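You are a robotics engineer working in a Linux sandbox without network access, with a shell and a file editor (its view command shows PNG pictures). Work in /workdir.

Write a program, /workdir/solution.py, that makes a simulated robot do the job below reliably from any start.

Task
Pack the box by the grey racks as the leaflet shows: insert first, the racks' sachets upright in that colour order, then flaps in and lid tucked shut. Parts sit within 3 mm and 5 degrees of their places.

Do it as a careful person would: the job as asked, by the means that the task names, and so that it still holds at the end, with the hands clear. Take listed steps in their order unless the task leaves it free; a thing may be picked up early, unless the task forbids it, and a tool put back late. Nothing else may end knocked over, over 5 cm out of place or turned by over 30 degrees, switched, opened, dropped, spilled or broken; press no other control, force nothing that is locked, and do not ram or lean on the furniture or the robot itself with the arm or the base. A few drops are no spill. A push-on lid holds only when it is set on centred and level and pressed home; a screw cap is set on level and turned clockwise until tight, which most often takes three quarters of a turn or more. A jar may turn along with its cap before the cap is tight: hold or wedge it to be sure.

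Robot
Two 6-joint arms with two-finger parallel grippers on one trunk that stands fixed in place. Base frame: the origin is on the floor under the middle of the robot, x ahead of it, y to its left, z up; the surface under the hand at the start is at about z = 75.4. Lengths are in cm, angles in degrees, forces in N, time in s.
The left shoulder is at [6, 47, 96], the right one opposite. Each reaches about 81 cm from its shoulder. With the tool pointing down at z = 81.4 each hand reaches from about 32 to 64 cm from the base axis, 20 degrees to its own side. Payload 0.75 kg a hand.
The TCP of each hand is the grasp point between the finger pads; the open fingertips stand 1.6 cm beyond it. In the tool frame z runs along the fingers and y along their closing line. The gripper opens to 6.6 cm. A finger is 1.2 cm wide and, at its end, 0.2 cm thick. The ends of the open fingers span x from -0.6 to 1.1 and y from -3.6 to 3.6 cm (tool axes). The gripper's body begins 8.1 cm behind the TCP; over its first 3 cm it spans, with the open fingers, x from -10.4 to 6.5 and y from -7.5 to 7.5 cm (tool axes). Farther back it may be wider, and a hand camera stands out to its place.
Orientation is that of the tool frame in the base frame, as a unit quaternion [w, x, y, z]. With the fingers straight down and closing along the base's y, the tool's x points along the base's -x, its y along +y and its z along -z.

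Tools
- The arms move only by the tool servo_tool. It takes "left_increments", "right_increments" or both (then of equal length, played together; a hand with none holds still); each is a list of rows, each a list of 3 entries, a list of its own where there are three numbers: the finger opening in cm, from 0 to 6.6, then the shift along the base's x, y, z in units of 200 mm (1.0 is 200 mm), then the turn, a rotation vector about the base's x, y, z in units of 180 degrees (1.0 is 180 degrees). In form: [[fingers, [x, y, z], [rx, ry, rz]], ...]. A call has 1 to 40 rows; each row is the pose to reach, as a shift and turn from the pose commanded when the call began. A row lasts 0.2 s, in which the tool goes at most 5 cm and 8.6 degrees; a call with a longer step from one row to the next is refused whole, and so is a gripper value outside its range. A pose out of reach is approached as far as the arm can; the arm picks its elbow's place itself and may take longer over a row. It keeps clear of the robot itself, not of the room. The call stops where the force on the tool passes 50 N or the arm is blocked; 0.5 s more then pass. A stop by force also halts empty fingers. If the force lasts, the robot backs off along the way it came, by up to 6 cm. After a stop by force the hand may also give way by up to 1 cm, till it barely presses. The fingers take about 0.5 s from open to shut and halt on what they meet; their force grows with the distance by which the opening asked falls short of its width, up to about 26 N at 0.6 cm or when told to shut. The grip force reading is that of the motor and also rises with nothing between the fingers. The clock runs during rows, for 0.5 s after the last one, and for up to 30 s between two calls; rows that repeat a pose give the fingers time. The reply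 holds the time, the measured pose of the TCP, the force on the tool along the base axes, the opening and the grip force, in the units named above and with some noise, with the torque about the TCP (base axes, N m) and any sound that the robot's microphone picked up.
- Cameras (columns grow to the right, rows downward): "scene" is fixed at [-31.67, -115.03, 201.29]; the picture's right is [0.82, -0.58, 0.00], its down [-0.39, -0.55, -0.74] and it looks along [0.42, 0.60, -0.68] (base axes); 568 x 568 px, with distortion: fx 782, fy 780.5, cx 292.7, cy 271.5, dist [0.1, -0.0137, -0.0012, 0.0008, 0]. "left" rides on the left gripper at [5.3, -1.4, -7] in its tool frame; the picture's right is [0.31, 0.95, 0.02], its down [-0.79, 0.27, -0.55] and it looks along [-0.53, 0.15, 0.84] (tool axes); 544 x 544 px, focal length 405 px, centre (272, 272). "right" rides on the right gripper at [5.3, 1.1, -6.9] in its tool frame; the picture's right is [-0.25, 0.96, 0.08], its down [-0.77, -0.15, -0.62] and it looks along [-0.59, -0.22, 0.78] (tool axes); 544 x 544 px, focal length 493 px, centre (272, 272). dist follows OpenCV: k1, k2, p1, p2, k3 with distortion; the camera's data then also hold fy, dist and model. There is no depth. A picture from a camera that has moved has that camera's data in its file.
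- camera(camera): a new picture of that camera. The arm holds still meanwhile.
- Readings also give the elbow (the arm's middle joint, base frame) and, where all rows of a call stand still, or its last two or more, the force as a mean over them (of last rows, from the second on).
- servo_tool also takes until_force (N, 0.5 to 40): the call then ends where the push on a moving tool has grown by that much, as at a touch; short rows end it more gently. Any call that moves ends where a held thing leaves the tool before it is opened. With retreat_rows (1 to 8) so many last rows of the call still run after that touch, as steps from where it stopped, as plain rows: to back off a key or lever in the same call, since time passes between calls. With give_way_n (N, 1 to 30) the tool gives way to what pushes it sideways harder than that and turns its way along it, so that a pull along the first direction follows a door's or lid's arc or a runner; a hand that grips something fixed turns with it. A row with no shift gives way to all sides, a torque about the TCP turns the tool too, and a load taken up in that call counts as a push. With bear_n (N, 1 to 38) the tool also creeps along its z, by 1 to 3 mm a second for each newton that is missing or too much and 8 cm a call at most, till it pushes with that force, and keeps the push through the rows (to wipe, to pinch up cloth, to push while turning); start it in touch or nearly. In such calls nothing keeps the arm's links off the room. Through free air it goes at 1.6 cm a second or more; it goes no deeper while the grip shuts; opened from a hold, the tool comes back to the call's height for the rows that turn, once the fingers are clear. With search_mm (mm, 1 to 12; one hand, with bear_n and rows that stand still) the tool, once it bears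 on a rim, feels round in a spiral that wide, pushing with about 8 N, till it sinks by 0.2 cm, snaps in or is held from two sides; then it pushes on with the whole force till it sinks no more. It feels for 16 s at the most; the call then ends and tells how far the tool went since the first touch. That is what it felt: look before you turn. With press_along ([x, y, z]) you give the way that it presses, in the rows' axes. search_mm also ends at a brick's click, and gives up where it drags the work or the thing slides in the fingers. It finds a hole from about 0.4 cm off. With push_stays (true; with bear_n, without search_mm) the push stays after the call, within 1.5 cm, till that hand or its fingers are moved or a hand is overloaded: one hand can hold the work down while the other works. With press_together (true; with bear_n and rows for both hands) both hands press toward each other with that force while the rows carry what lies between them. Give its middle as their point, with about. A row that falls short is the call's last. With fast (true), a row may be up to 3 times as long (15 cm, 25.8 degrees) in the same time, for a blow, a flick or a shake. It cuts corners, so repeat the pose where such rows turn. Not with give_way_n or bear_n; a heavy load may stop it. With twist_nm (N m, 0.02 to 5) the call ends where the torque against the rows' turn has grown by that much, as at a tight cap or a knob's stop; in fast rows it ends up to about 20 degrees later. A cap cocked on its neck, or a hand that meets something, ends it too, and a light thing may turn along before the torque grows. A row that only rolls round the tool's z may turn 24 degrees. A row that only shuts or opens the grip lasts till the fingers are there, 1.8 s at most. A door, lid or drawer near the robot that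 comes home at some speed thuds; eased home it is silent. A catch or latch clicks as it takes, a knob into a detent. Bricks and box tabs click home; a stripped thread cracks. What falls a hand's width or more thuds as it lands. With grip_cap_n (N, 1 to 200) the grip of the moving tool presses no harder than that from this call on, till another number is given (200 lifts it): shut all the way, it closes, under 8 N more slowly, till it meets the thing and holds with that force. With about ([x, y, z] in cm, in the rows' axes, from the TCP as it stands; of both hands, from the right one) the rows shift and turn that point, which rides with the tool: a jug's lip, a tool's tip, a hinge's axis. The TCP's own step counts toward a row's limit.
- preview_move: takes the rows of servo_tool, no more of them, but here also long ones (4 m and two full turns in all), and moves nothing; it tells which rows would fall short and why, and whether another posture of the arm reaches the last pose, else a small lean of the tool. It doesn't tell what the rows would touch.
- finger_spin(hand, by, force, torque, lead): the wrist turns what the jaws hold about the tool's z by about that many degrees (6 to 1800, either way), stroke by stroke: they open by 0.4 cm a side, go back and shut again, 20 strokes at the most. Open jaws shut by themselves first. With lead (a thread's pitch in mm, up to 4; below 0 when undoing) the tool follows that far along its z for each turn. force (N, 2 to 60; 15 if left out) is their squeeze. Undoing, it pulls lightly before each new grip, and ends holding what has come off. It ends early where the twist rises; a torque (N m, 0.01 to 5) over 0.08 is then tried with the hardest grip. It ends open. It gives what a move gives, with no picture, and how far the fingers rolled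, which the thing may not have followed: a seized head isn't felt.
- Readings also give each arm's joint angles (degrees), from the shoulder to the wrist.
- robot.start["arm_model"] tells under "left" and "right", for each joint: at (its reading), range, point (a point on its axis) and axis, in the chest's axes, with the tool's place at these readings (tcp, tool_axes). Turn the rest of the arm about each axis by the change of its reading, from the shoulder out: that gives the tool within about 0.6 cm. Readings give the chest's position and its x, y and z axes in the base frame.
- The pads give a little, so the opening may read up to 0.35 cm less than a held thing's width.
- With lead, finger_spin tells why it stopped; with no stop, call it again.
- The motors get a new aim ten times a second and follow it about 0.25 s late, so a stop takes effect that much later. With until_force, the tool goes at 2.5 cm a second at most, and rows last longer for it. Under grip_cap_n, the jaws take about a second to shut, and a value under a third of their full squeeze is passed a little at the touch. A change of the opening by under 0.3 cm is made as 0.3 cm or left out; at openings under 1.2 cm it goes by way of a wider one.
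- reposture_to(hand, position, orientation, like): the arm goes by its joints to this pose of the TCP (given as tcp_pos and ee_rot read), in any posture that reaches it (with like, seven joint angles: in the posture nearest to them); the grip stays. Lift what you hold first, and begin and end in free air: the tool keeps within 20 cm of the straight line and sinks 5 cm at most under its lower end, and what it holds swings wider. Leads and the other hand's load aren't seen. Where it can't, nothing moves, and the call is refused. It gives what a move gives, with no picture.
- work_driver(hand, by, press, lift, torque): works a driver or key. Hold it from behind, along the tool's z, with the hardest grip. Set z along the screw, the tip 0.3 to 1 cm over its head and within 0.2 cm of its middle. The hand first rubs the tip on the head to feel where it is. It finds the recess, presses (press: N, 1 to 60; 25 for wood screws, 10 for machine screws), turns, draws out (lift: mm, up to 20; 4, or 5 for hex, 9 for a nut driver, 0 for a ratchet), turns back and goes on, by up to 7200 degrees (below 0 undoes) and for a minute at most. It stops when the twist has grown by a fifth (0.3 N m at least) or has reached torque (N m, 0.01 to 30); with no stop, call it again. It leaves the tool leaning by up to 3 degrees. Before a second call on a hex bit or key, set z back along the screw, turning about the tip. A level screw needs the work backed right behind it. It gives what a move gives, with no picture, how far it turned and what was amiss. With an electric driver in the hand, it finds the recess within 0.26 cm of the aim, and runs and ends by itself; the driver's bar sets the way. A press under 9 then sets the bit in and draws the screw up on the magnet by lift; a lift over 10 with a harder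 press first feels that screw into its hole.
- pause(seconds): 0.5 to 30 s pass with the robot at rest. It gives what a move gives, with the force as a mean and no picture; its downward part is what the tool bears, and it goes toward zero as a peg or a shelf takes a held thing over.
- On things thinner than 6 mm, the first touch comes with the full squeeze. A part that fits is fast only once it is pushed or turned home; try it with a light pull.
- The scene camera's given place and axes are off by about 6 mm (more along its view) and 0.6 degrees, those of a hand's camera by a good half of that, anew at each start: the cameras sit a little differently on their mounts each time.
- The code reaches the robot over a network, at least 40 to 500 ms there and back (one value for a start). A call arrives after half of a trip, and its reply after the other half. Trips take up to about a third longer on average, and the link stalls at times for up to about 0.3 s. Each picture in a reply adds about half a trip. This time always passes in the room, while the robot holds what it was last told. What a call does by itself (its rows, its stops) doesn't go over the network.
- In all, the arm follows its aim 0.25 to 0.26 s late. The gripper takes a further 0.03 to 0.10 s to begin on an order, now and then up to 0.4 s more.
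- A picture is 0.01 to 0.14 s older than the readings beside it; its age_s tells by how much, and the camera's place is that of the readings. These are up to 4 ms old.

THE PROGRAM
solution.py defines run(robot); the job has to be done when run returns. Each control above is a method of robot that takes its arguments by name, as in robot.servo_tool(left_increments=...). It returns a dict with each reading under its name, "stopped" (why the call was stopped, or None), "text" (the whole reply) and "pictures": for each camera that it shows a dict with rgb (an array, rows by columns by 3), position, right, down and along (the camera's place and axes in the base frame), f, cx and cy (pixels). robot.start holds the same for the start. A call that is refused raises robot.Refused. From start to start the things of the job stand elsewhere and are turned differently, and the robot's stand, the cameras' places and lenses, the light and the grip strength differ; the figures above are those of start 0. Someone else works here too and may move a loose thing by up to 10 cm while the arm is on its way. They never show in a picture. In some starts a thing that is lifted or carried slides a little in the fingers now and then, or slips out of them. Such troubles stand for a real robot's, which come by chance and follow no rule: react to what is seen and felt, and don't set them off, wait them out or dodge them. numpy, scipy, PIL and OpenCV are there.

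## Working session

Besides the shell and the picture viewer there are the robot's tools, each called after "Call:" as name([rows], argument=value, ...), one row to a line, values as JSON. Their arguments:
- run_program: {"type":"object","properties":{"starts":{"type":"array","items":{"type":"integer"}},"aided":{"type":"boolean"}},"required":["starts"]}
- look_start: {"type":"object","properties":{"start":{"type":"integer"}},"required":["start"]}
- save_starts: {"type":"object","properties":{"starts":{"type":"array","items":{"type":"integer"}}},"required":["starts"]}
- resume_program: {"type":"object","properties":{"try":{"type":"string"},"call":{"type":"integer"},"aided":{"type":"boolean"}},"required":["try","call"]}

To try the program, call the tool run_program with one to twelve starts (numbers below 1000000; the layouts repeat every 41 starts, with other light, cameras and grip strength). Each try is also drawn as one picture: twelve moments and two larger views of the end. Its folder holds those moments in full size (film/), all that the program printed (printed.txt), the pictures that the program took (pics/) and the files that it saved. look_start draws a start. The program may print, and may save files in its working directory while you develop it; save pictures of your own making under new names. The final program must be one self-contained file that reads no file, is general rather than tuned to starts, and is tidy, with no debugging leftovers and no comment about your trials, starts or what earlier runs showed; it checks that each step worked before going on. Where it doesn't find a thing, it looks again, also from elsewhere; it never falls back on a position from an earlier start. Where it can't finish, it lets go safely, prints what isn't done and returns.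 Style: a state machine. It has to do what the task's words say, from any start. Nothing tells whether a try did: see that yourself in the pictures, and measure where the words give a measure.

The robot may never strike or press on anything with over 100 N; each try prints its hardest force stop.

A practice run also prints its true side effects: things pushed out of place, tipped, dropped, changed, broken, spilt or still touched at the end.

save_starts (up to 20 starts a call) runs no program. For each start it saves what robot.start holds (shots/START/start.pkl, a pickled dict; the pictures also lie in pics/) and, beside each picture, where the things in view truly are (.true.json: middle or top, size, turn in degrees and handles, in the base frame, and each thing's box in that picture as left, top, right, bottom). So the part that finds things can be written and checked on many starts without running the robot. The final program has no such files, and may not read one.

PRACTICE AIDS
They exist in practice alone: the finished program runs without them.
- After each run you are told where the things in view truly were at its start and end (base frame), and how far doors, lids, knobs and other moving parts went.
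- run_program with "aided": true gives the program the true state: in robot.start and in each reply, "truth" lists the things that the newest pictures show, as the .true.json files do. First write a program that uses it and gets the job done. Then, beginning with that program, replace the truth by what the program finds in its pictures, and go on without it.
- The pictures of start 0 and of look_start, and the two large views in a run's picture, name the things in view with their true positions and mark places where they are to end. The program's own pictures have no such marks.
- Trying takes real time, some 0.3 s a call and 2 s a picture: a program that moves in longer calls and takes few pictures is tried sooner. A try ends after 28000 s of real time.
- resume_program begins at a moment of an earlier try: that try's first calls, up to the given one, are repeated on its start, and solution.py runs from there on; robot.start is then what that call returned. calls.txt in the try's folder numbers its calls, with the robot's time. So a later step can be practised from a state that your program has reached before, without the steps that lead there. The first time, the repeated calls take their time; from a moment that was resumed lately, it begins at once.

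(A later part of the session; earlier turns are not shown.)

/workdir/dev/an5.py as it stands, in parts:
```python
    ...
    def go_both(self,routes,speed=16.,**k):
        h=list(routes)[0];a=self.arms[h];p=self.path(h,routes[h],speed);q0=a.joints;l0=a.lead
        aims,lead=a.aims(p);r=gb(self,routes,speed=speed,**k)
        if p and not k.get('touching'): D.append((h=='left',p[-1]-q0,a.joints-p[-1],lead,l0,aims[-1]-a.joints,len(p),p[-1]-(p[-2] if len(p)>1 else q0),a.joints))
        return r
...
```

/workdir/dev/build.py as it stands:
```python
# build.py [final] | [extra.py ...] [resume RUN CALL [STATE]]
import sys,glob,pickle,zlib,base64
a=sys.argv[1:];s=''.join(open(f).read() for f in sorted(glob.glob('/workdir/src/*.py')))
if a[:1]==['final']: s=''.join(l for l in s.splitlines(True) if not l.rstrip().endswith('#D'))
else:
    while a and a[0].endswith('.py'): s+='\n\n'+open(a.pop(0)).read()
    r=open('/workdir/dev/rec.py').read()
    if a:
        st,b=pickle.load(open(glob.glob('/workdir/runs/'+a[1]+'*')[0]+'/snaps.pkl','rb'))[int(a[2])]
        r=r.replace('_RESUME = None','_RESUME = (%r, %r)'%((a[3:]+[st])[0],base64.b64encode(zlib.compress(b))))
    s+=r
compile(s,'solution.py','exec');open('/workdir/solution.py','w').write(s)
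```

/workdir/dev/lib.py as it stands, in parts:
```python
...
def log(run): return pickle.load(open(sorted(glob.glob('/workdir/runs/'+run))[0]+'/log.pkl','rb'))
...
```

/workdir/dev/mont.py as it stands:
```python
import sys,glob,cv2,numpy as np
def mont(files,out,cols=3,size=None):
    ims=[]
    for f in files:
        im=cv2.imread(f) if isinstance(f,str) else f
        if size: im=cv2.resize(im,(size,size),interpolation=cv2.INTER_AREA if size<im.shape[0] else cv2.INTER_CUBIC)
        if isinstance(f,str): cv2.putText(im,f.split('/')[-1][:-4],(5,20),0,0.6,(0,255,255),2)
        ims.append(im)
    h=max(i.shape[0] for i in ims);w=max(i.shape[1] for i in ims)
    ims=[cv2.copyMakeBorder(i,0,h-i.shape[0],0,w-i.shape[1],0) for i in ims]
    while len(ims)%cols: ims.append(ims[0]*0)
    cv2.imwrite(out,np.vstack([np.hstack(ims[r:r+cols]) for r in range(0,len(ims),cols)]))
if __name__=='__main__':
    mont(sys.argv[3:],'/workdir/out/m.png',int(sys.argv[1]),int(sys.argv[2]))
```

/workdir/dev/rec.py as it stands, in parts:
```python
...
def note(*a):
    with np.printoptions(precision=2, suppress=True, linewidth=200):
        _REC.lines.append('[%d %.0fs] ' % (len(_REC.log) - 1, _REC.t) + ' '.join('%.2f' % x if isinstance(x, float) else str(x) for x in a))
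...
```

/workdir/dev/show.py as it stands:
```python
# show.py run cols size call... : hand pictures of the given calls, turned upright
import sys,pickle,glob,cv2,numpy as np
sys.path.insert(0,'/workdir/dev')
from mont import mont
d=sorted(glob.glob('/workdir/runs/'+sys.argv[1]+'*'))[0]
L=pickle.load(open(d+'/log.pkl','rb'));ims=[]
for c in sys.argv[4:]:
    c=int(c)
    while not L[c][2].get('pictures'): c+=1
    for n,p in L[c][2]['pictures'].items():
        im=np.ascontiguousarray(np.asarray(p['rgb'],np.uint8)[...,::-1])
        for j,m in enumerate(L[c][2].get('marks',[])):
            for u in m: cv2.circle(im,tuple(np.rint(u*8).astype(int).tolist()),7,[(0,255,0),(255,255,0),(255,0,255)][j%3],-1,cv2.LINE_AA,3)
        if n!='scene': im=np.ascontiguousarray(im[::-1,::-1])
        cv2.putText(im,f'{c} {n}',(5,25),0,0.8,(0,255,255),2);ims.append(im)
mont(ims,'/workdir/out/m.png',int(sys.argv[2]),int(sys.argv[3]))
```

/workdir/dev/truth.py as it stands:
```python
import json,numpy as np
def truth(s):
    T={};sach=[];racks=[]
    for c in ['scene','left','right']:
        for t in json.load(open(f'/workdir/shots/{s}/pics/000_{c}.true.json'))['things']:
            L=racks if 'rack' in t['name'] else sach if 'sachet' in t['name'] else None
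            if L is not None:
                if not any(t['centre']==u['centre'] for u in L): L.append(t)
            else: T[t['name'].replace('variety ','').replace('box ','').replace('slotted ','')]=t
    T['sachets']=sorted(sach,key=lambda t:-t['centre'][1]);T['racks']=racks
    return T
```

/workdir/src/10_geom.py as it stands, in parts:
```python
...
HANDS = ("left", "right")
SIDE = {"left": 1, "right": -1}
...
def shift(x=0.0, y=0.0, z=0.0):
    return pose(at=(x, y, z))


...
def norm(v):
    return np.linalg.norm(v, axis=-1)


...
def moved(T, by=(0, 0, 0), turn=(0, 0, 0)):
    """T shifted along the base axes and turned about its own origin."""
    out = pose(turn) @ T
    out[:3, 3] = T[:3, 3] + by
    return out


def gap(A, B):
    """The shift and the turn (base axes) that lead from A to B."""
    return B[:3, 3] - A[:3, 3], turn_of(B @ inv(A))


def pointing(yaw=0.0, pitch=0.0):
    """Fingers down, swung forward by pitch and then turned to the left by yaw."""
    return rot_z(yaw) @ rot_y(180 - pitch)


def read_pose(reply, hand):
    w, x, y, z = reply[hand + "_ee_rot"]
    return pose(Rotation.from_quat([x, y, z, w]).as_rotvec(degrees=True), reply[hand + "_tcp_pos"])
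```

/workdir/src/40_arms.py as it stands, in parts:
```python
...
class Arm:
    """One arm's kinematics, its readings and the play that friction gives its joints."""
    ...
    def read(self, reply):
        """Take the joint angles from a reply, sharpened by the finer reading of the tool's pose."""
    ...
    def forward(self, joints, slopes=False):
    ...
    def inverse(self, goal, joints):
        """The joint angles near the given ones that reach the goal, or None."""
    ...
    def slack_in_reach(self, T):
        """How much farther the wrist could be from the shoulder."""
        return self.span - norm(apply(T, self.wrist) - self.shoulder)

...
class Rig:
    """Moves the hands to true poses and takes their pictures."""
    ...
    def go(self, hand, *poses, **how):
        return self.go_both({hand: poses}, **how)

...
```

```bash
cd /workdir && cat dev/an5.py; cat dev/lib.py | head -60; grep "SACHETS" runs/038_start0/notes.txt runs/038_start25/notes.txt | cut -c1-300
```

```text
import sys;sys.path.insert(0,'dev');from replay import *
np.set_printoptions(precision=2,suppress=True,linewidth=200)
for run in ('038_start0','038_start25'):
    g=load('runs/038_start0/solution.py');D=[];gb=g['Rig'].go_both
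    def go_both(self,routes,speed=16.,**k):
        h=list(routes)[0];a=self.arms[h];p=self.path(h,routes[h],speed);q0=a.joints;l0=a.lead
        aims,lead=a.aims(p);r=gb(self,routes,speed=speed,**k)
        if p and not k.get('touching'): D.append((h=='left',p[-1]-q0,a.joints-p[-1],lead,l0,aims[-1]-a.joints,len(p),p[-1]-(p[-2] if len(p)>1 else q0),a.joints))
        return r
    g['Rig'].go_both=go_both;play(g,run);pickle.dump(D,open('out/'+run+'.mv','wb'))
    for left in (1,0):
        for j in range(5):
            s=''
            for lo,hi in((.08,.3),(.3,1),(1,5),(5,200)):
              for rev in (0,1):
                e=np.array([d[2][j]*np.sign(d[3][j]) for d in D if d[0]==left and lo<abs(d[1][j])<hi and (d[3][j]*d[4][j]<0)==rev])
                s+=' %3d %5.2f±%.2f'%(len(e),e.mean(),e.std()) if len(e) else ' '*15
              s+='|'
            print(run[-2:],'RL'[left],j,s)
import glob,pickle,sys
sys.path.insert(0,'/workdir/dev')
for _f in sorted(glob.glob('/workdir/src/*.py')): exec(compile(open(_f).read(),_f,'exec'))
from truth import truth
from mont import mont
np.set_printoptions(precision=2,suppress=True,linewidth=200)
def start(s): return pickle.load(open(f'/workdir/shots/{s}/start.pkl','rb'))
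def log(run): return pickle.load(open(sorted(glob.glob('/workdir/runs/'+run))[0]+'/log.pkl','rb'))
class _Fake:
    def __init__(s,L): s.start=L[0][2];s.Refused=RuntimeError
    def camera(s,camera): return s.reply
def survey(s):
    """rig, {(hand,tag):picture}, truth"""
    L=log(f'011_start{s}');f=_Fake(L);rig=Rig(f);P={}
    for n,k,r in L[1:]:
        if n=='servo_tool':
            for a in rig.arms.values(): a.read(r)
        elif 'tag' in r: f.reply=r;P[k['camera'],r['tag']]=rig.look(k['camera'])
    al=[t for _,_,r in L for t in r.get('truth',[])]
    get=lambda n:sorted({tuple(np.round(np.array(t['centre'])/2)):t for t in al[::-1] if t['name'].endswith(n)}.values(),key=lambda t:-t['centre'][1])
    b=get('variety box')[0];k=b['size'][0]/14;z=b['foot_top_z'][0]
    ps=lambda t,p=180:pose((0,0,wrap(t['yaw']+90,p)),t['centre'][:2]+[z])
    T={'k':k,'z':z,'box':ps(b,360),'insert':ps(get('insert')[0]),'left rack':ps(get('rack')[0]),'right rack':ps(get('rack')[-1]),'sachets':get('sachet'),'leaflet':(get('leaflet')+[None])[0]}
    return rig,P,T
SURVEYED=[0,3,4,12,14,15,26,28,29,36]
def bgr(p): return np.ascontiguousarray(p.rgb.clip(0,255).astype(np.uint8)[...,::-1])
def draw(p,shape=None,T=None,im=None,col=(0,255,0),z=1):
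    if im is None: im=cv2.resize(bgr(p),None,fx=z,fy=z,interpolation=cv2.INTER_CUBIC)
    z=im.shape[0]/544
    if shape is not None:
        for u in p.outline(shape,T)[1]: cv2.circle(im,tuple(np.rint(((u+.5)*z-.5)*8).astype(int).tolist()),8,col,-1,cv2.LINE_AA,3)
    return im
def up(im,text=''):
    im=np.ascontiguousarray(im[::-1,::-1]);cv2.putText(im,str(text),(5,25),0,.8,(0,255,255),2);return im
NAME={'orange':'orange','lemon':'yellow','apple':'green','berry':'red','grape':'purple'}
_c=[[x,0,z] for x,z in((-SACHET_X,0),(SACHET_X,0),(SACHET_X,-5.9),(-SACHET_X,-5.9))];SACH=Shape([[_c[i],_c[(i+1)%4]] for i in range(4)],step=.3)
runs/038_start0/notes.txt:[376 534s]   SACHETS 0(0.10 -0.04 -9) 1(0.15 -0.06 -5) 2(0.10 -0.09 -5) 3(0.04 -0.01 -3) 4(-0.01 -0.14 -9) 5(0.13 -0.06 -4) 6(0.37 -0.07 -6) 7(0.11 0.09 -2) 8(0.35 0.18 8) 9(-0.10 0.04 5) ins [ 0.   -0.1   1.52]
runs/038_start0/notes.txt:[382 549s]   SACHETS 0(0.21 -0.14 -9) 1(0.15 -0.06 -5) 2(0.10 -0.09 -5) 3(0.14 -0.11 -3) 4(0.09 -0.14 -8) 5(0.13 -0.06 -4) 6(0.37 -0.07 -6) 7(0.12 -0.01 -2) 8(0.35 0.18 8) 9(0.00 0.04 6) ins [ 0.   -0.1   1.52]
runs/038_start0/notes.txt:[405 604s]   SACHETS 0(0.22 -0.19 -9) 1(0.17 -0.13 -5) 2(0.13 -0.17 -5) 3(0.08 -0.10 -3) 4(0.05 -0.24 -8) 5(0.20 -0.16 -4) 6(0.45 -0.16 -6) 7(0.19 -0.02 -2) 8(0.34 0.07 8) 9(-0.00 -0.01 5) ins [0.1  0.01 1.52]
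runs/038_start0/notes.txt:[427 644s]   SACHETS 0(0.03 -0.20 -9) 1(0.16 -0.12 -6) 2(-0.00 -0.17 -8) 3(0.02 -0.09 -5) 4(0.07 -0.22 -8) 5(-0.01 -0.16 -4) 6(0.13 -0.17 -8) 7(0.05 -0.01 2) 8(0.06 0.16 9) 9(0.11 0.04 8) ins [-0.09 -0.11  1.52]
runs/038_start25/notes.txt:[387 583s]   SACHETS 0(0.20 0.12 -2) 1(-0.07 -0.34 -17) 2(0.05 -0.00 -5) 3(-0.32 -0.57 53) 5(0.32 -0.37 -72) 6(0.23 0.26 89) 8(-0.02 -0.26 44) 9(-0.11 0.38 27) ins [ 0.   -0.    1.53]
runs/038_start25/notes.txt:[393 598s]   SACHETS 0(0.20 0.12 1) 1(-0.07 -0.34 -17) 2(0.05 0.00 -6) 3(-0.32 -0.56 54) 5(0.32 -0.37 -72) 6(0.23 0.27 89) 8(-0.02 -0.36 44) 9(-0.11 0.38 27) ins [-0.1  -0.    1.53]
runs/038_start25/notes.txt:[416 655s]   SACHETS 0(0.10 0.02 -3) 1(-0.10 -0.34 -16) 2(0.00 -0.00 -5) 3(-0.20 0.24 10) 4(-0.20 0.08 63) 5(0.20 -0.38 -73) 6(0.10 0.26 89) 8(-0.40 -0.56 37) ins [-0.1   0.    1.53]
runs/038_start25/notes.txt:[440 698s]   SACHETS 0(-0.00 0.02 -6) 1(-0.26 -0.33 -15) 2(0.11 -0.01 -3) 3(-0.12 0.24 12) 4(-0.19 -0.32 71) 5(0.18 -0.09 -81) 6(0.05 0.46 89) 8(-0.26 -0.35 50) ins [-0.1   0.1   1.53]
```

```bash
cd /workdir && python3 dev/show.py 038_start10 3 420 11 13 15 17 19 21
```

```text
(no output)
```

View /workdir/out/m.png

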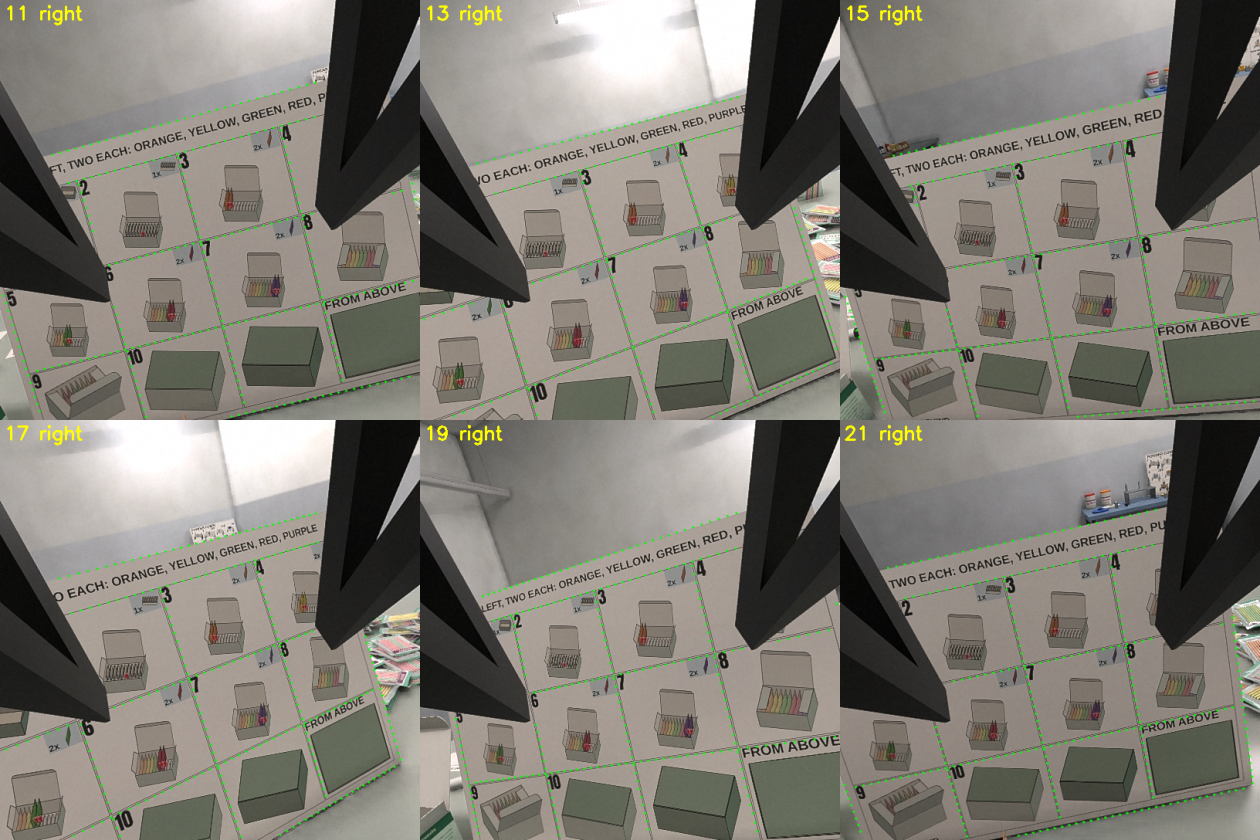

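```bash
cd /workdir && grep "TRACE\|pitch" runs/038_start0/notes.txt | grep -v "above" | sed 's/TRACE//; s/  */ /g; s/\[ /[/g' | cut -c1-150
```

```text
[91 147s] pitch 20 width 0.21
[102 159s] settled ctl [0. 0.03 2.89 0.06] true [-0.1 0.15 6.32 -6.09] prev [0 0] [35.1, 1.4, 78.7] -91.00 0
[103 160s] low ctl [0.02 -0.13 0.79 -0.17] true [-0.3 -0.15 4.22 -7.62] prev [0 0] [35.3, 1.5, 78.7] -91.00 0
[104 161s] settled ctl [-0.06 0. 0.57 -0.15] true [-0.3 -0.15 4.02 -5.32] prev [0 0] [35.3, 1.5, 78.7] -91.00 0
[105 162s] open ctl [-0.03 0.02 0.44 0. ] true [-0.4 -0.15 3.32 -6.7 ] prev [0 0] [35.3, 1.5, 78.7] -91.00 0
[118 184s] pitch 30 width 0.21
[132 201s] settled ctl [0.01 0.11 3.25 0.2 ] true [0.15 -0.26 6.12 16.12] prev [-0.14 -6.69] [35.4, 1.5, 78.7] -92.00 0
[133 203s] low ctl [-0.19 0.15 0.9 0.29] true [0.05 -0.07 3.72 89.03] prev [-0.14 -6.69] [35.4, 1.5, 78.7] -92.00 0
[136 205s] settled ctl [0.03 -0.04 0.4 -0.11] true [0.15 -0.06 3.32 9.42] prev [-0.14 -7.64] [35.5, 1.4, 78.7] -92.00 0
[137 207s] open ctl [0.04 -0.03 0.41 -0.11] true [0.15 -0.06 3.32 -5.8 ] prev [-0.04 -5.72] [35.5, 1.4, 78.7] -92.00 0
[150 229s] pitch 20 width 0.21
[161 241s] settled ctl [-0.03 0.02 2.96 -0.34] true [0.09 0.11 6.32 4.66] prev [0.14 4.84] [35.5, 1.4, 78.7] -92.00 0
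[162 243s] low ctl [0.19 -0.11 0.74 -0.48] true [0.39 0.02 4.12 2.25] prev [0.14 4.09] [35.5, 1.4, 78.7] -92.00 0
[165 246s] settled ctl [0.12 -0.2 0.68 -0.14] true [0.19 0.02 4.02 -4.85] prev [0.14 7.11] [35.5, 1.4, 78.7] -92.00 0
[166 247s] open ctl [0.16 -0.27 0.84 -0.29] true [-0.01 0.01 3.32 -3.36] prev [0.14 7.29] [35.5, 1.4, 78.7] -92.00 0
[182 274s] pitch 20 width 0.18
[194 289s] settled ctl [0.26 0.38 3.48 0.69] true [0.33 0.2 6.32 5.86] prev [-0.09 -4.32] [35.5, 1.4, 78.7] -92.00 0
[195 291s] low ctl [-0.26 -0. 0.64 0.05] true [-0.26 -0.02 3.42 14.25] prev [-0.09 -4.8 ] [35.5, 1.4, 78.7] -92.00 0
[196 292s] settled ctl [-0.03 -0.01 0.55 -0.2 ] true [-0.06 -0.02 3.42 -3.1 ] prev [-0.09 -4.8 ] [35.5, 1.4, 78.7] -92.00 0
[197 293s] open ctl [0.18 -0.03 0.63 -0.26] true [0.04 -0.01 3.32 -0.56] prev [0.01 -1.91] [35.5, 1.4, 78.7] -92.00 0
[209 311s] pitch 20 width 0.21
[218 322s] settled ctl [-0.03 -0.04 2.97 -0.12] true [-0.11 -0.14 6.22 -5.92] prev [-0.01 0.7 ] [35.5, 1.4, 78.7] -92.00 0
[219 323s] low ctl [-0.06 -0.02 0.77 -0.14] true [-0.12 -0.04 4.12 -4.85] prev [-0.01 0.7 ] [35.5, 1.4, 78.7] -92.00 0
[219 323s] settled ctl [-0.06 -0.02 0.77 -0.14] true [-0.12 -0.04 4.12 -4.85] prev [-0.01 0.7 ] [35.5, 1.4, 78.7] -92.00 0
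[220 325s] open ctl [-0.06 -0.05 0.56 0.01] true [-0.01 -0.14 3.32 -7.66] prev [-0.01 0.7 ] [35.5, 1.4, 78.7] -92.00 0
[232 340s] pitch 20 width 0.21
[243 354s] settled ctl [-0.02 -0.03 3.04 -0.4 ] true [-0.07 -0.06 6.32 -5.66] prev [-0.14 -7.12] [35.5, 1.4, 78.7] -92.00 0
[244 355s] low ctl [-0.01 -0.13 0.84 -0.35] true [0.03 -0.16 4.12 -5.77] prev [-0.14 -6.65] [35.5, 1.4, 78.7] -92.00 0
[245 356s] settled ctl [-0.02 0.05 0.6 0.03] true [0.03 -0.06 3.92 -88.82] prev [-0.14 -6.65] [35.5, 1.4, 78.7] -92.00 0
[246 357s] open ctl [-0.03 0.17 0.59 0.36] true [0.13 -0.06 3.32 -2.56] prev [-0.04 -6.18] [35.5, 1.4, 78.7] -92.00 0
[260 380s] pitch 20 width 0.18
[272 394s] settled ctl [-0.04 0.08 3.04 0.27] true [-0.03 0.11 6.32 5.54] prev [0.04 -1.3 ] [35.5, 1.4, 78.7] -92.00 0
[273 396s] low ctl [0.02 0.15 0.73 0.16] true [0.07 0.12 4.02 4.26] prev [0.04 -1.3 ] [35.5, 1.4, 78.7] -92.00 0
[276 399s] settled ctl [0.22 -0.28 0.91 -0.27] true [0.17 -0.08 4.22 -6.27] prev [0.04 -1.3 ] [35.5, 1.4, 78.7] -92.00 0
[277 400s] open ctl [0.2 -0.32 0.93 -0.2 ] true [0.37 -0.07 3.32 -6.66] prev [0.04 -0.6 ] [35.5, 1.4, 78.7] -92.00 0
[290 423s] pitch 20 width 0.13
[304 438s] settled ctl [0.09 0.16 3. 0.24] true [0.12 -0.01 6.12 -4.8 ] prev [-0.07 -6.66] [35.5, 1.4, 78.7] -92.00 0
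[305 440s] low ctl [0.12 -0.15 0.74 -0.07] true [0.12 -0.21 3.92 -8.22] prev [-0.07 -6.66] [35.5, 1.4, 78.7] -92.00 0
[308 442s] settled ctl [-0.06 0.03 0.69 0.12] true [0.02 -0.11 3.82 -5.26] prev [-0.07 -6.19] [35.5, 1.4, 78.7] -92.00 0
[309 444s] open ctl [-0.11 0.03 0.66 0.14] true [0.12 -0.11 3.32 -6.2 ] prev [0.03 -3.72] [35.5, 1.4, 78.7] -92.00 0
[322 466s] pitch 20 width 0.21
[335 481s] settled ctl [0.22 -0.22 3.52 -0.51] true [0.36 -0.12 6.82 -3.24] prev [-0.11 -6.18] [35.5, 1.4, 78.7] -92.00 0
[336 483s] low ctl [0.1 0.03 0.88 -0.24] true [0.26 -0.02 4.22 2.1 ] prev [-0.11 -6.65] [35.5, 1.4, 78.7] -92.00 0
[339 486s] settled ctl [0.06 -0.07 0.52 0.05] true [0.16 -0.03 3.82 -4.52] prev [-0.11 -6.65] [35.5, 1.4, 78.7] -92.00 0
[340 487s] open ctl [0.05 -0.08 0.52 0.04] true [0.36 -0.02 3.32 -2.67] prev [-0.01 -2.86] [35.5, 1.4, 78.7] -92.00 0
[352 505s] pitch 20 width 0.21
[365 519s] settled ctl [0.15 -0.11 3.5 0.06] true [0.2 0.05 6.82 4. ] prev [-0.02 -1.68] [35.5, 1.4, 78.7] -92.00 0
[366 521s] low ctl [-0.06 0.09 0.75 -0.03] true [-0. 0.14 4.12 7.88] prev [-0.02 -0.95] [35.5, 1.4, 78.7] -92.00 0
[369 523s] settled ctl [-0.01 -0.06 0.49 -0.12] true [0.1 0.05 3.82 5.36] prev [-0.02 -1.68] [35.5, 1.4, 78.7] -92.00 0
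[370 525s] open ctl [0.08 -0.04 0.51 -0.01] true [-0.1 0.14 3.32 6.19] prev [0.18 7.72] [35.5, 1.2, 78.7] -92.00 0
```

```bash
cd /workdir && cat > dev/an6.py <<'E'
exec(open('dev/lib.py').read())
def series(run,hand):
    L=log(run);a=Arm(L[0][2],hand);C=read_pose(L[0][2],hand);q=a.joints;out=[]
    for i,(n,k,r) in enumerate(L):
        rows=k.get(hand+'_increments');qs=[]
        if rows:
            C0=C
            for row in rows:
                C=moved(C0,np.array(row[1])*20,np.array(row[2])*180);q2=a.inverse(C,q);q=q if q2 is None else q2;qs.append(q)
        if hand+'_joint angles' in r:
            a.read(r);out.append((i,n,r['time_s'],q.copy(),a.joints.copy(),qs))
    return out
if __name__=='__main__':
    S=series(sys.argv[1],sys.argv[2]);lo,hi=map(int,sys.argv[3:5]);p=None
    for i,n,t,c,q,qs in S:
        if lo<=i<=hi: print(i,n[:3],len(qs),'%.1f'%t,'dc',(c-p[0])[:5],'dq',(q-p[1])[:5],'e',(c-q)[:5])
        p=c,q
E
python3 dev/an6.py 038_start0 left 325 345; python3 dev/an6.py 038_start0 right 325 345; grep == runs/038_start0/notes.txt | sed -n 28,36p
```

```text
325 ser 17 472.2 dc [ 23.47  42.63 -65.63  -6.36  36.08] dq [ 24.19  41.53 -65.52  -8.9   35.31] e [-0.05  1.19 -0.57 -0.08  0.37]
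326 ser 5 473.8 dc [-0.43 -2.83  4.5   1.55 -5.35] dq [-0.38 -0.34  4.6   1.5  -5.33] e [-0.1  -1.3  -0.67 -0.03  0.35]
328 ser 1 474.7 dc [ 0.51 -0.12  1.13 -1.72 -1.25] dq [ 0.19 -0.11  1.18 -1.39 -1.41] e [ 0.22 -1.31 -0.72 -0.36  0.51]
329 ser 2 475.7 dc [ 0.27  0.03 -0.98 -0.31  0.65] dq [ 0.31 -0.3   0.08 -0.49 -0.03] e [ 0.18 -0.98 -1.77 -0.18  1.19]
331 ser 6 477.6 dc [-0.23  4.97  3.99 -0.67 -5.42] dq [ 0.05  2.05  4.17 -0.98 -5.45] e [-0.1   1.94 -1.95  0.13  1.22]
333 ser 2 478.7 dc [-0.11  0.63 -1.97  0.74  0.76] dq [-0.1   0.75 -1.53  0.86  0.7 ] e [-0.11  1.83 -2.39  0.01  1.28]
334 ser 2 479.7 dc [-0.01 -2.67  1.27 -0.67 -0.42] dq [-0.13 -0.08  0.7  -0.48 -0.4 ] e [ 0.02 -0.77 -1.83 -0.18  1.27]
335 ser 2 480.7 dc [ 0.14 -0.04 -1.17 -0.2   0.02] dq [ 0.   -0.05 -1.11 -0.09  0.3 ] e [ 0.16 -0.76 -1.88 -0.29  0.99]
336 ser 7 482.7 dc [ 0.12  4.23  2.37 -0.69 -3.28] dq [ 0.07  1.51  2.48 -0.93 -3.62] e [ 0.21  1.96 -1.99 -0.04  1.32]
337 ser 2 483.7 dc [ 0.06  0.55 -1.35  0.8   0.83] dq [ 0.13  0.38 -0.5   0.41  0.6 ] e [ 0.14  2.13 -2.84  0.35  1.55]
338 ser 2 484.6 dc [-0.14  0.13  0.   -0.77 -0.44] dq [-0.    0.35 -0.45 -0.19  0.01] e [ 0.    1.91 -2.39 -0.22  1.1 ]
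339 ser 2 485.6 dc [-0.07 -2.7   0.82 -0.   -0.24] dq [-0.   -0.02  0.29 -0.3  -0.29] e [-0.06 -0.78 -1.86  0.07  1.14]
340 ser 3 486.8 dc [0. 0. 0. 0. 0.] dq [-0.01 -0.01 -0.    0.09  0.  ] e [-0.05 -0.77 -1.86 -0.02  1.14]
341 ser 4 488.1 dc [ 0.   -1.52 -1.94  1.14  2.88] dq [ 0.03 -1.49 -1.17  1.03  2.22] e [-0.07 -0.8  -2.63  0.1   1.8 ]
342 ser 3 489.3 dc [ 0.   -2.98 -4.23  1.51  6.76] dq [-0.06 -2.96 -4.69  1.77  7.28] e [-0.01 -0.82 -2.16 -0.15  1.29]
344 ser 16 493.3 dc [-23.63 -39.87  55.72  26.76 -11.16] dq [-24.42 -39.14  51.24  28.03  -6.62] e [ 0.78 -1.55  2.32 -1.42 -3.26]
325 ser 0 472.2 dc [0. 0. 0. 0. 0.] dq [-0.01 -0.   -0.   -0.   -0.  ] e [ 0.23  0.75 -0.88 -0.67 -0.48]
326 ser 0 473.8 dc [0. 0. 0. 0. 0.] dq [0. 0. 0. 0. 0.] e [ 0.23  0.75 -0.88 -0.67 -0.48]
328 ser 0 474.7 dc [0. 0. 0. 0. 0.] dq [0. 0. 0. 0. 0.] e [ 0.23  0.75 -0.88 -0.67 -0.48]
329 ser 0 475.7 dc [0. 0. 0. 0. 0.] dq [0. 0. 0. 0. 0.] e [ 0.23  0.75 -0.88 -0.67 -0.48]
331 ser 0 477.6 dc [0. 0. 0. 0. 0.] dq [0. 0. 0. 0. 0.] e [ 0.23  0.75 -0.88 -0.67 -0.48]
333 ser 0 478.7 dc [0. 0. 0. 0. 0.] dq [-0.01  0.   -0.01 -0.   -0.  ] e [ 0.23  0.75 -0.88 -0.67 -0.47]
334 ser 0 479.7 dc [0. 0. 0. 0. 0.] dq [0. 0. 0. 0. 0.] e [ 0.23  0.75 -0.88 -0.67 -0.47]
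335 ser 0 480.7 dc [0. 0. 0. 0. 0.] dq [0. 0. 0. 0. 0.] e [ 0.23  0.75 -0.88 -0.67 -0.47]
336 ser 0 482.7 dc [0. 0. 0. 0. 0.] dq [0. 0. 0. 0. 0.] e [ 0.23  0.75 -0.88 -0.67 -0.47]
337 ser 0 483.7 dc [0. 0. 0. 0. 0.] dq [0. 0. 0. 0. 0.] e [ 0.23  0.75 -0.88 -0.67 -0.47]
338 ser 0 484.6 dc [0. 0. 0. 0. 0.] dq [0. 0. 0. 0. 0.] e [ 0.23  0.75 -0.88 -0.67 -0.47]
339 ser 0 485.6 dc [0. 0. 0. 0. 0.] dq [0. 0. 0. 0. 0.] e [ 0.23  0.75 -0.88 -0.67 -0.47]
340 ser 0 486.8 dc [0. 0. 0. 0. 0.] dq [0. 0. 0. 0. 0.] e [ 0.23  0.75 -0.88 -0.67 -0.47]
341 ser 0 488.1 dc [0. 0. 0. 0. 0.] dq [0. 0. 0. 0. 0.] e [ 0.23  0.75 -0.88 -0.67 -0.47]
342 ser 0 489.3 dc [0. 0. 0. 0. 0.] dq [0. 0. 0. 0. 0.] e [ 0.23  0.75 -0.88 -0.67 -0.47]
344 ser 0 493.3 dc [0. 0. 0. 0. 0.] dq [ 0.01 -0.   -0.01  0.   -0.  ] e [ 0.23  0.76 -0.87 -0.67 -0.47]
[292 426s] == set_sachet 7 right
[311 446s] == check_sachet 7 right
[312 446s] == take_sachet 8 left
[324 468s] == set_sachet 8 left
[342 489s] == check_sachet 8 left
[343 489s] == take_sachet 9 left
[354 507s] == set_sachet 9 left
[372 527s] == check_sachet 9 left
[373 527s] == fold_flaps
```

```bash
cd /workdir && cat > dev/p_joint.py <<'E'
def run(robot):
    rig = Rig(robot)
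    rig.go_both({'left': [shift(33, -4, 99) @ pointing(0, 20)]})
    arm = rig.arms['left']; aim = arm.joints + arm.lead
    note('q', arm.joints, 'slack', float(arm.slack_in_reach(arm.reading)))
    def step(d, rest=0):
        nonlocal aim
        by, turn = gap(arm.forward(aim), arm.forward(aim + d)); aim = aim + d; q = arm.joints
        r = robot.servo_tool(left_increments=[[6.6, (by / 20).tolist(), (turn / 180).tolist()]] * (1 + rest)); arm.read(r)
        note('STEP', d, arm.joints - q)
    for j, s, n in ((4, .2, 6), (3, .2, 6), (0, .1, 5), (2, .3, 7), (1, .4, 10)):
        for sg in (1, -1, 1):
            for _ in range(n): step(sg * s * np.eye(6)[j])
            step(np.zeros(6))
E
python3 dev/build.py dev/p_joint.py
```

```text
(no output)
```

Call:
run_program(starts=[0], aided=true)

```text
start 0: the program ran to its end; ended at 92 s after 118 calls; force stops 0; side effects: none; picture: runs/039_start0/film.png
truly, at the start (base frame, cm): variety box middle [42.1, -5.0, 78.7], turned -96.0 degrees; slotted insert middle [48.4, 19.1, 76.7], turned 73.0 degrees; orange sachet middle [34.6, 16.8, 79.1]; orange sachet middle [32.5, -28.4, 79.1]; lemon sachet middle [35.6, 19.8, 79.1]; lemon sachet middle [31.4, -31.3, 79.1]; apple sachet middle [34.8, -22.6, 79.1]; apple sachet middle [33.7, -25.5, 79.1]; berry sachet middle [37.6, 25.7, 79.1]; berry sachet middle [35.9, -19.7, 79.1]; grape sachet middle [33.6, 13.9, 79.1]; grape sachet middle [37.5, 22.4, 79.1]; variety box left dust flap middle [43.1, 2.5, 83.1], turned to 118.0 degrees (shut 0.0, open 150.0); variety box right dust flap middle [41.5, -12.6, 83.1], turned to 118.0 degrees (shut 0.0, open 150.0); variety box tuck flap middle [51.3, -6.0, 92.4], turned to 62.0 degrees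 (shut 10.0, open 80.0); variety box lid middle [49.4, -5.8, 86.8], turned to 115.0 degrees (shut 0.0, open 115.0)
truly, at the end (base frame, cm): variety box middle [42.1, -5.0, 78.7], turned -96.0 degrees; slotted insert middle [48.4, 19.1, 76.7], turned 73.0 degrees; orange sachet middle [34.6, 16.8, 79.1]; orange sachet middle [32.5, -28.4, 79.1]; lemon sachet middle [35.6, 19.8, 79.1]; lemon sachet middle [31.4, -31.3, 79.1]; apple sachet middle [34.8, -22.6, 79.1]; apple sachet middle [33.7, -25.5, 79.1]; berry sachet middle [37.6, 25.7, 79.1]; berry sachet middle [35.9, -19.7, 79.1]; grape sachet middle [33.6, 13.9, 79.1]; grape sachet middle [37.5, 22.4, 79.1]; variety box left dust flap middle [43.1, 2.5, 83.1], turned to 118.0 degrees (shut 0.0, open 150.0); variety box right dust flap middle [41.5, -12.6, 83.1], turned to 118.0 degrees (shut 0.0, open 150.0); variety box lid middle [49.4, -5.8, 86.8], turned to 115.0 degrees (shut 0.0, open 115.0); variety box tuck flap middle [51.3, -6.0, 92.4], turned to 62.0 degrees (shut 10.0, open 80.0)
truly, parts that move: variety box left dust flap turns from 0 (shut) to 150 (open) degrees: 118 at the start, 118 to 118 on the way, 118 at the end; variety box right dust flap turns from 0 (shut) to 150 (open) degrees: 118 at the start, 118 to 118 on the way, 118 at the end; variety box tuck flap turns from 10 (shut) to 80 (open) degrees: 62 at the start, 62 to 62 on the way, 62 at the end; variety box lid turns from 0 (shut) to 115 (open) degrees: 115 at the start, 115 to 115 on the way, 115 at the end
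```

```bash
cd /workdir && head -1 runs/039_start0/notes.txt; python3 - <<'E'
import re,numpy as np
R=[[np.array(x.split(),float) for x in re.findall(r'\[([^\]s]*)\]',l)] for l in open('/workdir/runs/039_start0/notes.txt') if 'STEP' in l]
cur=[]
for d,q in R:
    cur.append((d,q))
    if not d.any():
        j=np.abs(cur[0][0]).argmax();Q=np.array([c[1] for c in cur])
        print('j',j,'step',cur[0][0][j],' '.join('%5.2f'%x for x in Q[:,j]),' others max',np.abs(np.delete(Q,j,1)).max(0));cur=[]
E
```

```text
[1 2s] q [ 68.31  44.93  36.92 -18.49  91.    66.1 ] slack 1.52
j 4 step 0.2 -0.12 -0.40  0.60 -0.00  0.41  0.03  0.00  others max [0.06 0.44 0.87 0.08 0.18]
j 4 step -0.2  0.00 -0.30 -0.12  0.01 -0.37 -0.15  0.02  others max [0.07 0.06 0.29 0.13 0.11]
j 4 step 0.2 -0.01  0.08 -0.05  0.15  0.04  0.00  0.00  others max [0.03 0.1  0.42 0.01 0.02]
j 3 step 0.2  0.19  0.09  0.12  0.00  0.59  0.19  0.00  others max [0.03 0.05 1.01 1.02 0.2 ]
j 3 step -0.2 -0.00 -0.27 -0.02  0.00 -0.51 -0.08  0.00  others max [0.04 0.03 0.51 0.1  0.  ]
j 3 step 0.2 -0.00  0.29  0.01  0.00  0.48  0.11  0.00  others max [0.02 0.04 0.38 0.14 0.01]
j 0 step 0.1  0.00  0.10  0.08  0.06  0.03  0.00  others max [0.03 0.42 0.19 0.28 0.09]
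j 0 step -0.1  0.00 -0.00 -0.01 -0.09 -0.05  0.00  others max [0.03 0.25 0.01 0.14 0.2 ]
j 0 step 0.1  0.00  0.00 -0.01  0.12  0.15 -0.02  others max [0.03 0.22 0.02 0.1  0.1 ]
j 2 step 0.3  0.20  0.60  0.84 -0.19 -0.00  1.06 -0.06 -0.03  others max [0.1  0.16 0.09 0.52 0.2 ]
j 2 step -0.3  0.02 -0.51 -1.02  0.21 -0.63  0.10  0.02  0.00  others max [0.03 0.02 0.19 0.38 0.3 ]
j 2 step 0.3 -0.01  0.39  1.31  0.01  0.00  0.20 -0.22  0.00  others max [0.02 0.02 0.2  0.61 0.2 ]
j 1 step 0.4  0.01 -0.01  0.03  0.03 -0.05  0.48  0.09  0.12  0.30  0.69  0.04  others max [0.04 0.69 0.1  0.61 0.1 ]
j 1 step -0.4 -0.00  0.00  0.01 -0.00 -0.00  0.00 -0.03 -0.88 -0.09 -0.03  0.00  others max [0.04 0.59 0.01 0.42 0.1 ]
j 1 step 0.4  0.00  0.03  0.00 -0.02  0.01 -0.01 -0.02  0.20  0.06  0.19 -0.01  others max [0.02 0.52 0.03 0.36 0.01]
```

```bash
cd /workdir && cat > dev/an7.py <<'E'
exec(open('dev/lib.py').read())
L=log('039_start0');a=Arm(L[0][2],'left');a.read(L[1][2]);C=a.reading;q0=a.joints;aim=q0
for i,(n,k,r) in enumerate(L[2:62]):
    row=k['left_increments'][-1];C=moved(C,np.array(row[1])*20,np.array(row[2])*180);a.read(r)
    print(i,(a.joints-q0),np.concatenate(gap(C,a.reading)),r['left_joint angles'][2])
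E
python3 dev/an7.py | sed 's/  */ /g' | head -44
```

```text
0 [ 0.06 -0.1 0.28 -0.01 -0.12 0.02] [-0.03 -0.06 -0.04 -0.17 -0.08 -0.06] 0.0
1 [ 0.09 -0.54 1.16 -0.01 -0.52 0.02] [-0.07 -0.05 -0.05 -0.21 -0.16 -0.22] 0.0
2 [ 0.06 -0.6 0.59 -0.01 0.08 0.2 ] [-0.04 -0.03 0.3 -0.54 -0.24 -0.08] 0.0
3 [ 0.06 -0.59 0.59 -0.01 0.08 0.2 ] [-0.02 -0.1 0.3 -0.71 -0.32 -0.14] 0.0
4 [ 0.1 -0.62 0.78 -0.09 0.49 0.21] [-0.08 0.01 0.22 -0.33 -0.18 0.01] 0.0
5 [ 0.1 -0.59 0.72 -0.09 0.53 0.21] [-0.05 -0.04 0.23 -0.51 -0.25 -0.06] 0.0
6 [ 0.1 -0.59 0.72 -0.09 0.53 0.21] [-0.05 -0.04 0.23 -0.51 -0.25 -0.06] 0.0
7 [ 0.1 -0.59 0.72 -0.09 0.53 0.21] [-0.08 0.02 0.22 -0.33 -0.18 0.01] 0.0
8 [ 0.17 -0.58 0.98 -0.22 0.23 0.32] [-0.12 0.03 0.1 -0.16 -0.32 0.07] 0.0
9 [ 0.18 -0.6 1.1 -0.21 0.1 0.41] [-0.14 0.07 0.04 0.01 -0.24 0.13] 0.0
10 [ 0.17 -0.6 0.8 -0.22 0.11 0.41] [-0.13 0.07 0.19 -0.07 -0.28 0.27] 0.0
11 [ 0.22 -0.53 1.01 -0.31 -0.27 0.51] [-0.15 0.07 0.03 0.01 -0.42 0.2 ] 0.0
12 [ 0.24 -0.6 1.19 -0.38 -0.41 0.52] [-0.17 0.11 -0.01 0.07 -0.34 0.24] 0.0
13 [ 0.24 -0.58 1.11 -0.38 -0.4 0.51] [-0.17 0.1 0.02 0.07 -0.34 0.24] 0.0
14 [ 0.24 -0.58 1.11 -0.38 -0.4 0.51] [-0.14 0.03 0.03 -0.1 -0.42 0.18] 0.0
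15 [ 0.23 -0.58 0.99 -0.39 -0.32 0.51] [-0.1 -0.04 0.1 -0.27 -0.5 0.12] 0.0
16 [ 0.26 -0.61 1.41 -0.37 -0.37 0.52] [-0.15 -0.01 -0.09 -0.22 -0.47 0.09] 0.0
17 [ 0.23 -0.72 1.47 -0.38 -0.22 0.51] [-0.11 -0.02 -0.01 -0.28 -0.43 0.05] 0.0
18 [ 0.25 -0.71 1.61 -0.38 -0.18 0.5 ] [-0.13 -0.03 -0.09 -0.2 -0.51 -0.09] 0.0
19 [ 0.25 -0.71 1.61 -0.38 -0.18 0.5 ] [-0.1 -0.09 -0.08 -0.38 -0.59 -0.16] 0.0
20 [ 0.25 -0.71 1.61 -0.38 -0.18 0.5 ] [-0.1 -0.09 -0.08 -0.38 -0.59 -0.16] 0.0
21 [ 0.22 -0.75 0.6 -0.19 0.84 0.3 ] [-0.11 0.02 0.49 -0.43 -0.55 -0.03] 0.0
22 [ 0.24 -0.77 0.38 -0.1 0.93 0.31] [-0.08 0. 0.64 -0.49 -0.74 0.1 ] 0.0
23 [ 0.25 -0.76 0.38 0.02 0.93 0.29] [-0.07 -0. 0.64 -0.4 -0.67 0.02] 0.0
24 [ 0.25 -0.76 0.38 0.02 0.93 0.29] [-0.01 0.03 0.66 -0.33 -0.86 0.06] 0.0
25 [ 0.23 -0.74 0.5 0.61 0.82 0.3 ] [-0.1 -0.02 0.53 -0.48 -0.59 0.06] 0.0
26 [ 0.22 -0.74 0.49 0.8 0.82 0.31] [-0.09 -0.01 0.54 -0.52 -0.66 0.07] 0.0
27 [ 0.22 -0.74 0.49 0.8 0.82 0.31] [-0.09 -0.01 0.54 -0.52 -0.66 0.07] 0.0
28 [ 0.21 -0.75 0.5 0.8 0.83 0.31] [-0.15 -0.03 0.51 -0.59 -0.47 0.04] 0.0
29 [ 0.25 -0.72 1.01 0.53 0.72 0.31] [-0.2 0.05 0.21 -0.2 -0.29 -0.03] 0.0
30 [ 0.25 -0.75 1.11 0.51 0.64 0.31] [-0.25 0.03 0.17 -0.27 -0.22 -0.07] 0.0
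31 [ 0.25 -0.75 1.11 0.51 0.64 0.31] [-0.31 0. 0.15 -0.34 -0.04 -0.1 ] 0.0
32 [ 0.24 -0.73 1.07 0. 0.7 0.31] [-0.2 0.03 0.19 -0.1 -0.31 0.03] 0.0
33 [ 0.25 -0.74 1.1 -0.08 0.63 0.32] [-0.25 0.01 0.18 -0.17 -0.14 0. ] 0.0
34 [ 0.25 -0.74 1.1 -0.08 0.63 0.32] [-0.25 0.01 0.18 -0.17 -0.14 0. ] 0.0
35 [ 0.23 -0.71 1.39 -0.08 0.49 0.31] [-0.17 0.06 0.01 -0.08 -0.31 -0.08] 0.0
36 [ 0.23 -0.75 1.48 0.2 0.41 0.31] [-0.2 0.05 0. -0. -0.26 -0.04] 0.0
37 [ 0.24 -0.74 1.09 0.21 0.52 0.3 ] [-0.13 0.02 0.21 -0.16 -0.45 -0.05] 0.0
38 [ 0.24 -0.74 1.09 0.21 0.52 0.3 ] [-0.07 0.05 0.23 -0.08 -0.63 -0.02] 0.0
39 [ 0.23 -0.75 1.1 0.69 0.63 0.31] [-0.16 0.05 0.2 -0.12 -0.47 0. ] 0.0
40 [ 0.23 -0.75 1.1 0.8 0.63 0.31] [-0.14 0.07 0.22 -0.16 -0.53 0.02] 0.0
41 [ 0.23 -0.75 1.1 0.8 0.63 0.31] [-0.14 0.07 0.22 -0.16 -0.53 0.02] 0.0
42 [ 0.23 -0.74 0.68 0.8 0.91 0.31] [-0.04 0.09 0.44 -0.18 -0.53 0.23] 0.0
43 [ 0.33 -0.77 0.69 0.81 0.93 0.31] [-0.06 0.11 0.46 -0.28 -0.52 0.2 ] 0.0
```

```bash
cd /workdir && cat > dev/p_stair.py <<'E'
def run(robot):
    rig = Rig(robot); rng = np.random.default_rng(1)
    rig.go_both({hand: [shift(27, SIDE[hand] * 21, 106) @ pointing(0, -8)] for hand in HANDS}, opening=1)
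    for hand in HANDS:
        arm = rig.arms[hand]
        def plain(goal, speed):
            by, turn = gap(rig.world.hand(hand), goal); n = int(np.ceil(norm(by) / (.2 * speed)))
            r = robot.servo_tool(**{hand + '_increments': [[1, (by / 20 * i / n).tolist(), (turn / 180 * i / n).tolist()] for i in range(1, n + 1)]}); arm.read(r)
        for trial in range(12):
            y = SIDE[hand] * rng.uniform(-7, 3); T = shift(30 + rng.uniform(-1, 1), y, 82) @ pointing(rng.uniform(-15, 15), 20)
            for mode in (0, 1):
                rig.go(hand, moved(T, (rng.uniform(-2, 2), rng.uniform(-2, 2), 11)), moved(T, (0, 0, 10)), moved(T, (0, 0, 7)))
                out = [np.concatenate(gap(moved(T, (0, 0, 7)), rig.world.hand(hand)))]
                for h in (4.5, 3, 2, 1, 0.5, 0):
                    G = moved(T, (0, 0, h))
                    plain(G, 4) if mode else rig.go(hand, G, speed=4, rest=0)
                    out.append(np.concatenate(gap(G, rig.world.hand(hand))))
                robot.log[-1][2]['res'] = hand, mode, arm.slack_in_reach(T), np.array(out)
        rig.go(hand, moved(T, (0, 0, 20)), shift(27, SIDE[hand] * 21, 106) @ pointing(0, -8))
E
python3 dev/build.py dev/p_stair.py
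```

```text
(no output)
```

Call:
run_program(starts=[0], aided=true)

```text
start 0: the program ran to its end; ended at 411 s after 339 calls; force stops 0; side effects: none; picture: runs/040_start0/film.png
truly, at the start (base frame, cm): variety box middle [42.1, -5.0, 78.7], turned -96.0 degrees; slotted insert middle [48.4, 19.1, 76.7], turned 73.0 degrees; orange sachet middle [34.6, 16.8, 79.1]; orange sachet middle [32.5, -28.4, 79.1]; lemon sachet middle [35.6, 19.8, 79.1]; lemon sachet middle [31.4, -31.3, 79.1]; apple sachet middle [34.8, -22.6, 79.1]; apple sachet middle [33.7, -25.5, 79.1]; berry sachet middle [37.6, 25.7, 79.1]; berry sachet middle [35.9, -19.7, 79.1]; grape sachet middle [33.6, 13.9, 79.1]; grape sachet middle [37.5, 22.4, 79.1]; variety box left dust flap middle [43.1, 2.5, 83.1], turned to 118.0 degrees (shut 0.0, open 150.0); variety box right dust flap middle [41.5, -12.6, 83.1], turned to 118.0 degrees (shut 0.0, open 150.0); variety box tuck flap middle [51.3, -6.0, 92.4], turned to 62.0 degrees (shut 10.0, open 80.0); variety box lid middle [49.4, -5.8, 86.8], turned to 115.0 degrees (shut 0.0, open 115.0)
truly, at the end (base frame, cm): variety box middle [42.1, -5.0, 78.7], turned -96.0 degrees; slotted insert middle [48.4, 19.1, 76.7], turned 73.0 degrees; orange sachet middle [34.6, 16.8, 79.1]; orange sachet middle [32.5, -28.4, 79.1]; lemon sachet middle [35.6, 19.8, 79.1]; lemon sachet middle [31.4, -31.3, 79.1]; apple sachet middle [34.8, -22.6, 79.1]; apple sachet middle [33.7, -25.5, 79.1]; berry sachet middle [37.6, 25.7, 79.1]; berry sachet middle [35.9, -19.7, 79.1]; grape sachet middle [33.6, 13.9, 79.1]; grape sachet middle [37.5, 22.4, 79.1]; variety box right dust flap middle [41.5, -12.6, 83.1],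 turned to 118.0 degrees (shut 0.0, open 150.0); sachet rack middle [35.6, 19.8, 76.8], turned -109.0 degrees; variety box tuck flap middle [51.3, -6.0, 92.4], turned to 62.0 degrees (shut 10.0, open 80.0); sachet rack middle [33.7, -25.5, 76.8], turned -111.0 degrees
truly, parts that move: variety box left dust flap turns from 0 (shut) to 150 (open) degrees: 118 at the start, 118 to 118 on the way, 118 at the end; variety box right dust flap turns from 0 (shut) to 150 (open) degrees: 118 at the start, 118 to 118 on the way, 118 at the end; variety box tuck flap turns from 10 (shut) to 80 (open) degrees: 62 at the start, 62 to 62 on the way, 62 at the end; variety box lid turns from 0 (shut) to 115 (open) degrees: 115 at the start, 115 to 115 on the way, 115 at the end
```

```bash
cd /workdir && cat > dev/an8.py <<'E'
exec(open('dev/lib.py').read())
R=[r['res'] for _,_,r in log(sys.argv[1]) if 'res' in r]
for hand in HANDS:
  for mode in sorted({r[1] for r in R}):
    E=np.array([r[3] for r in R if r[:2]==(hand,mode)])
    if not len(E): continue
    print(hand,mode,len(E),'slack',np.array([r[2] for r in R if r[:2]==(hand,mode)]).round(1) if not mode else '')
    for i,n in enumerate('xyz'): print('  ',n,'mean',E[:,:,i].mean(0),'sd',E[:,:,i].std(0))
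E
python3 dev/an8.py 040_start0
```

```text
left 0 12 slack [ 9.4  9.1  7.8  4.7  4.9 12.6  8.3 10.3 10.2 11.   3.8 10.8]
   x mean [ 0.07 -0.01 -0.03  0.01 -0.04 -0.01 -0.02] sd [0.11 0.09 0.07 0.09 0.11 0.09 0.08]
   y mean [-0.27  0.09  0.12  0.11  0.08  0.09  0.02] sd [0.24 0.09 0.08 0.11 0.13 0.14 0.1 ]
   z mean [-0.01  0.01  0.04 -0.08 -0.11 -0.14 -0.01] sd [0.49 0.08 0.12 0.1  0.13 0.16 0.12]
left 1 12 slack 
   x mean [ 0.09  0.04  0.01 -0.   -0.02  0.01 -0.01] sd [0.13 0.07 0.06 0.07 0.06 0.04 0.06]
   y mean [-0.21  0.02  0.02  0.03  0.03 -0.02  0.01] sd [0.12 0.07 0.05 0.06 0.09 0.13 0.08]
   z mean [-0.09  0.07  0.02 -0.02 -0.06  0.02 -0.01] sd [0.22 0.13 0.1  0.08 0.13 0.13 0.1 ]
right 0 12 slack [12.9  3.8  7.7  5.9  6.7  9.1  4.2 11.7  3.5  9.7  3.7 13.4]
   x mean [ 0.02 -0.03 -0.01  0.01 -0.02 -0.01 -0.01] sd [0.18 0.08 0.1  0.08 0.05 0.14 0.12]
   y mean [ 0.28 -0.03 -0.09 -0.05 -0.02  0.02 -0.05] sd [0.25 0.12 0.12 0.12 0.11 0.13 0.17]
   z mean [ 0.06  0.02 -0.02 -0.07 -0.02 -0.06 -0.07] sd [0.42 0.12 0.1  0.12 0.1  0.16 0.14]
right 1 12 slack 
   x mean [ 0.07  0.03  0.03  0.02  0.03 -0.05 -0.03] sd [0.13 0.11 0.08 0.06 0.04 0.04 0.09]
   y mean [ 0.28 -0.07 -0.01 -0.02 -0.01 -0.07 -0.06] sd [0.16 0.14 0.1  0.05 0.1  0.1  0.09]
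   z mean [-0.07 -0.03  0.04  0.04  0.03 -0.12 -0.05] sd [0.28 0.28 0.33 0.09 0.09 0.16 0.12]
```

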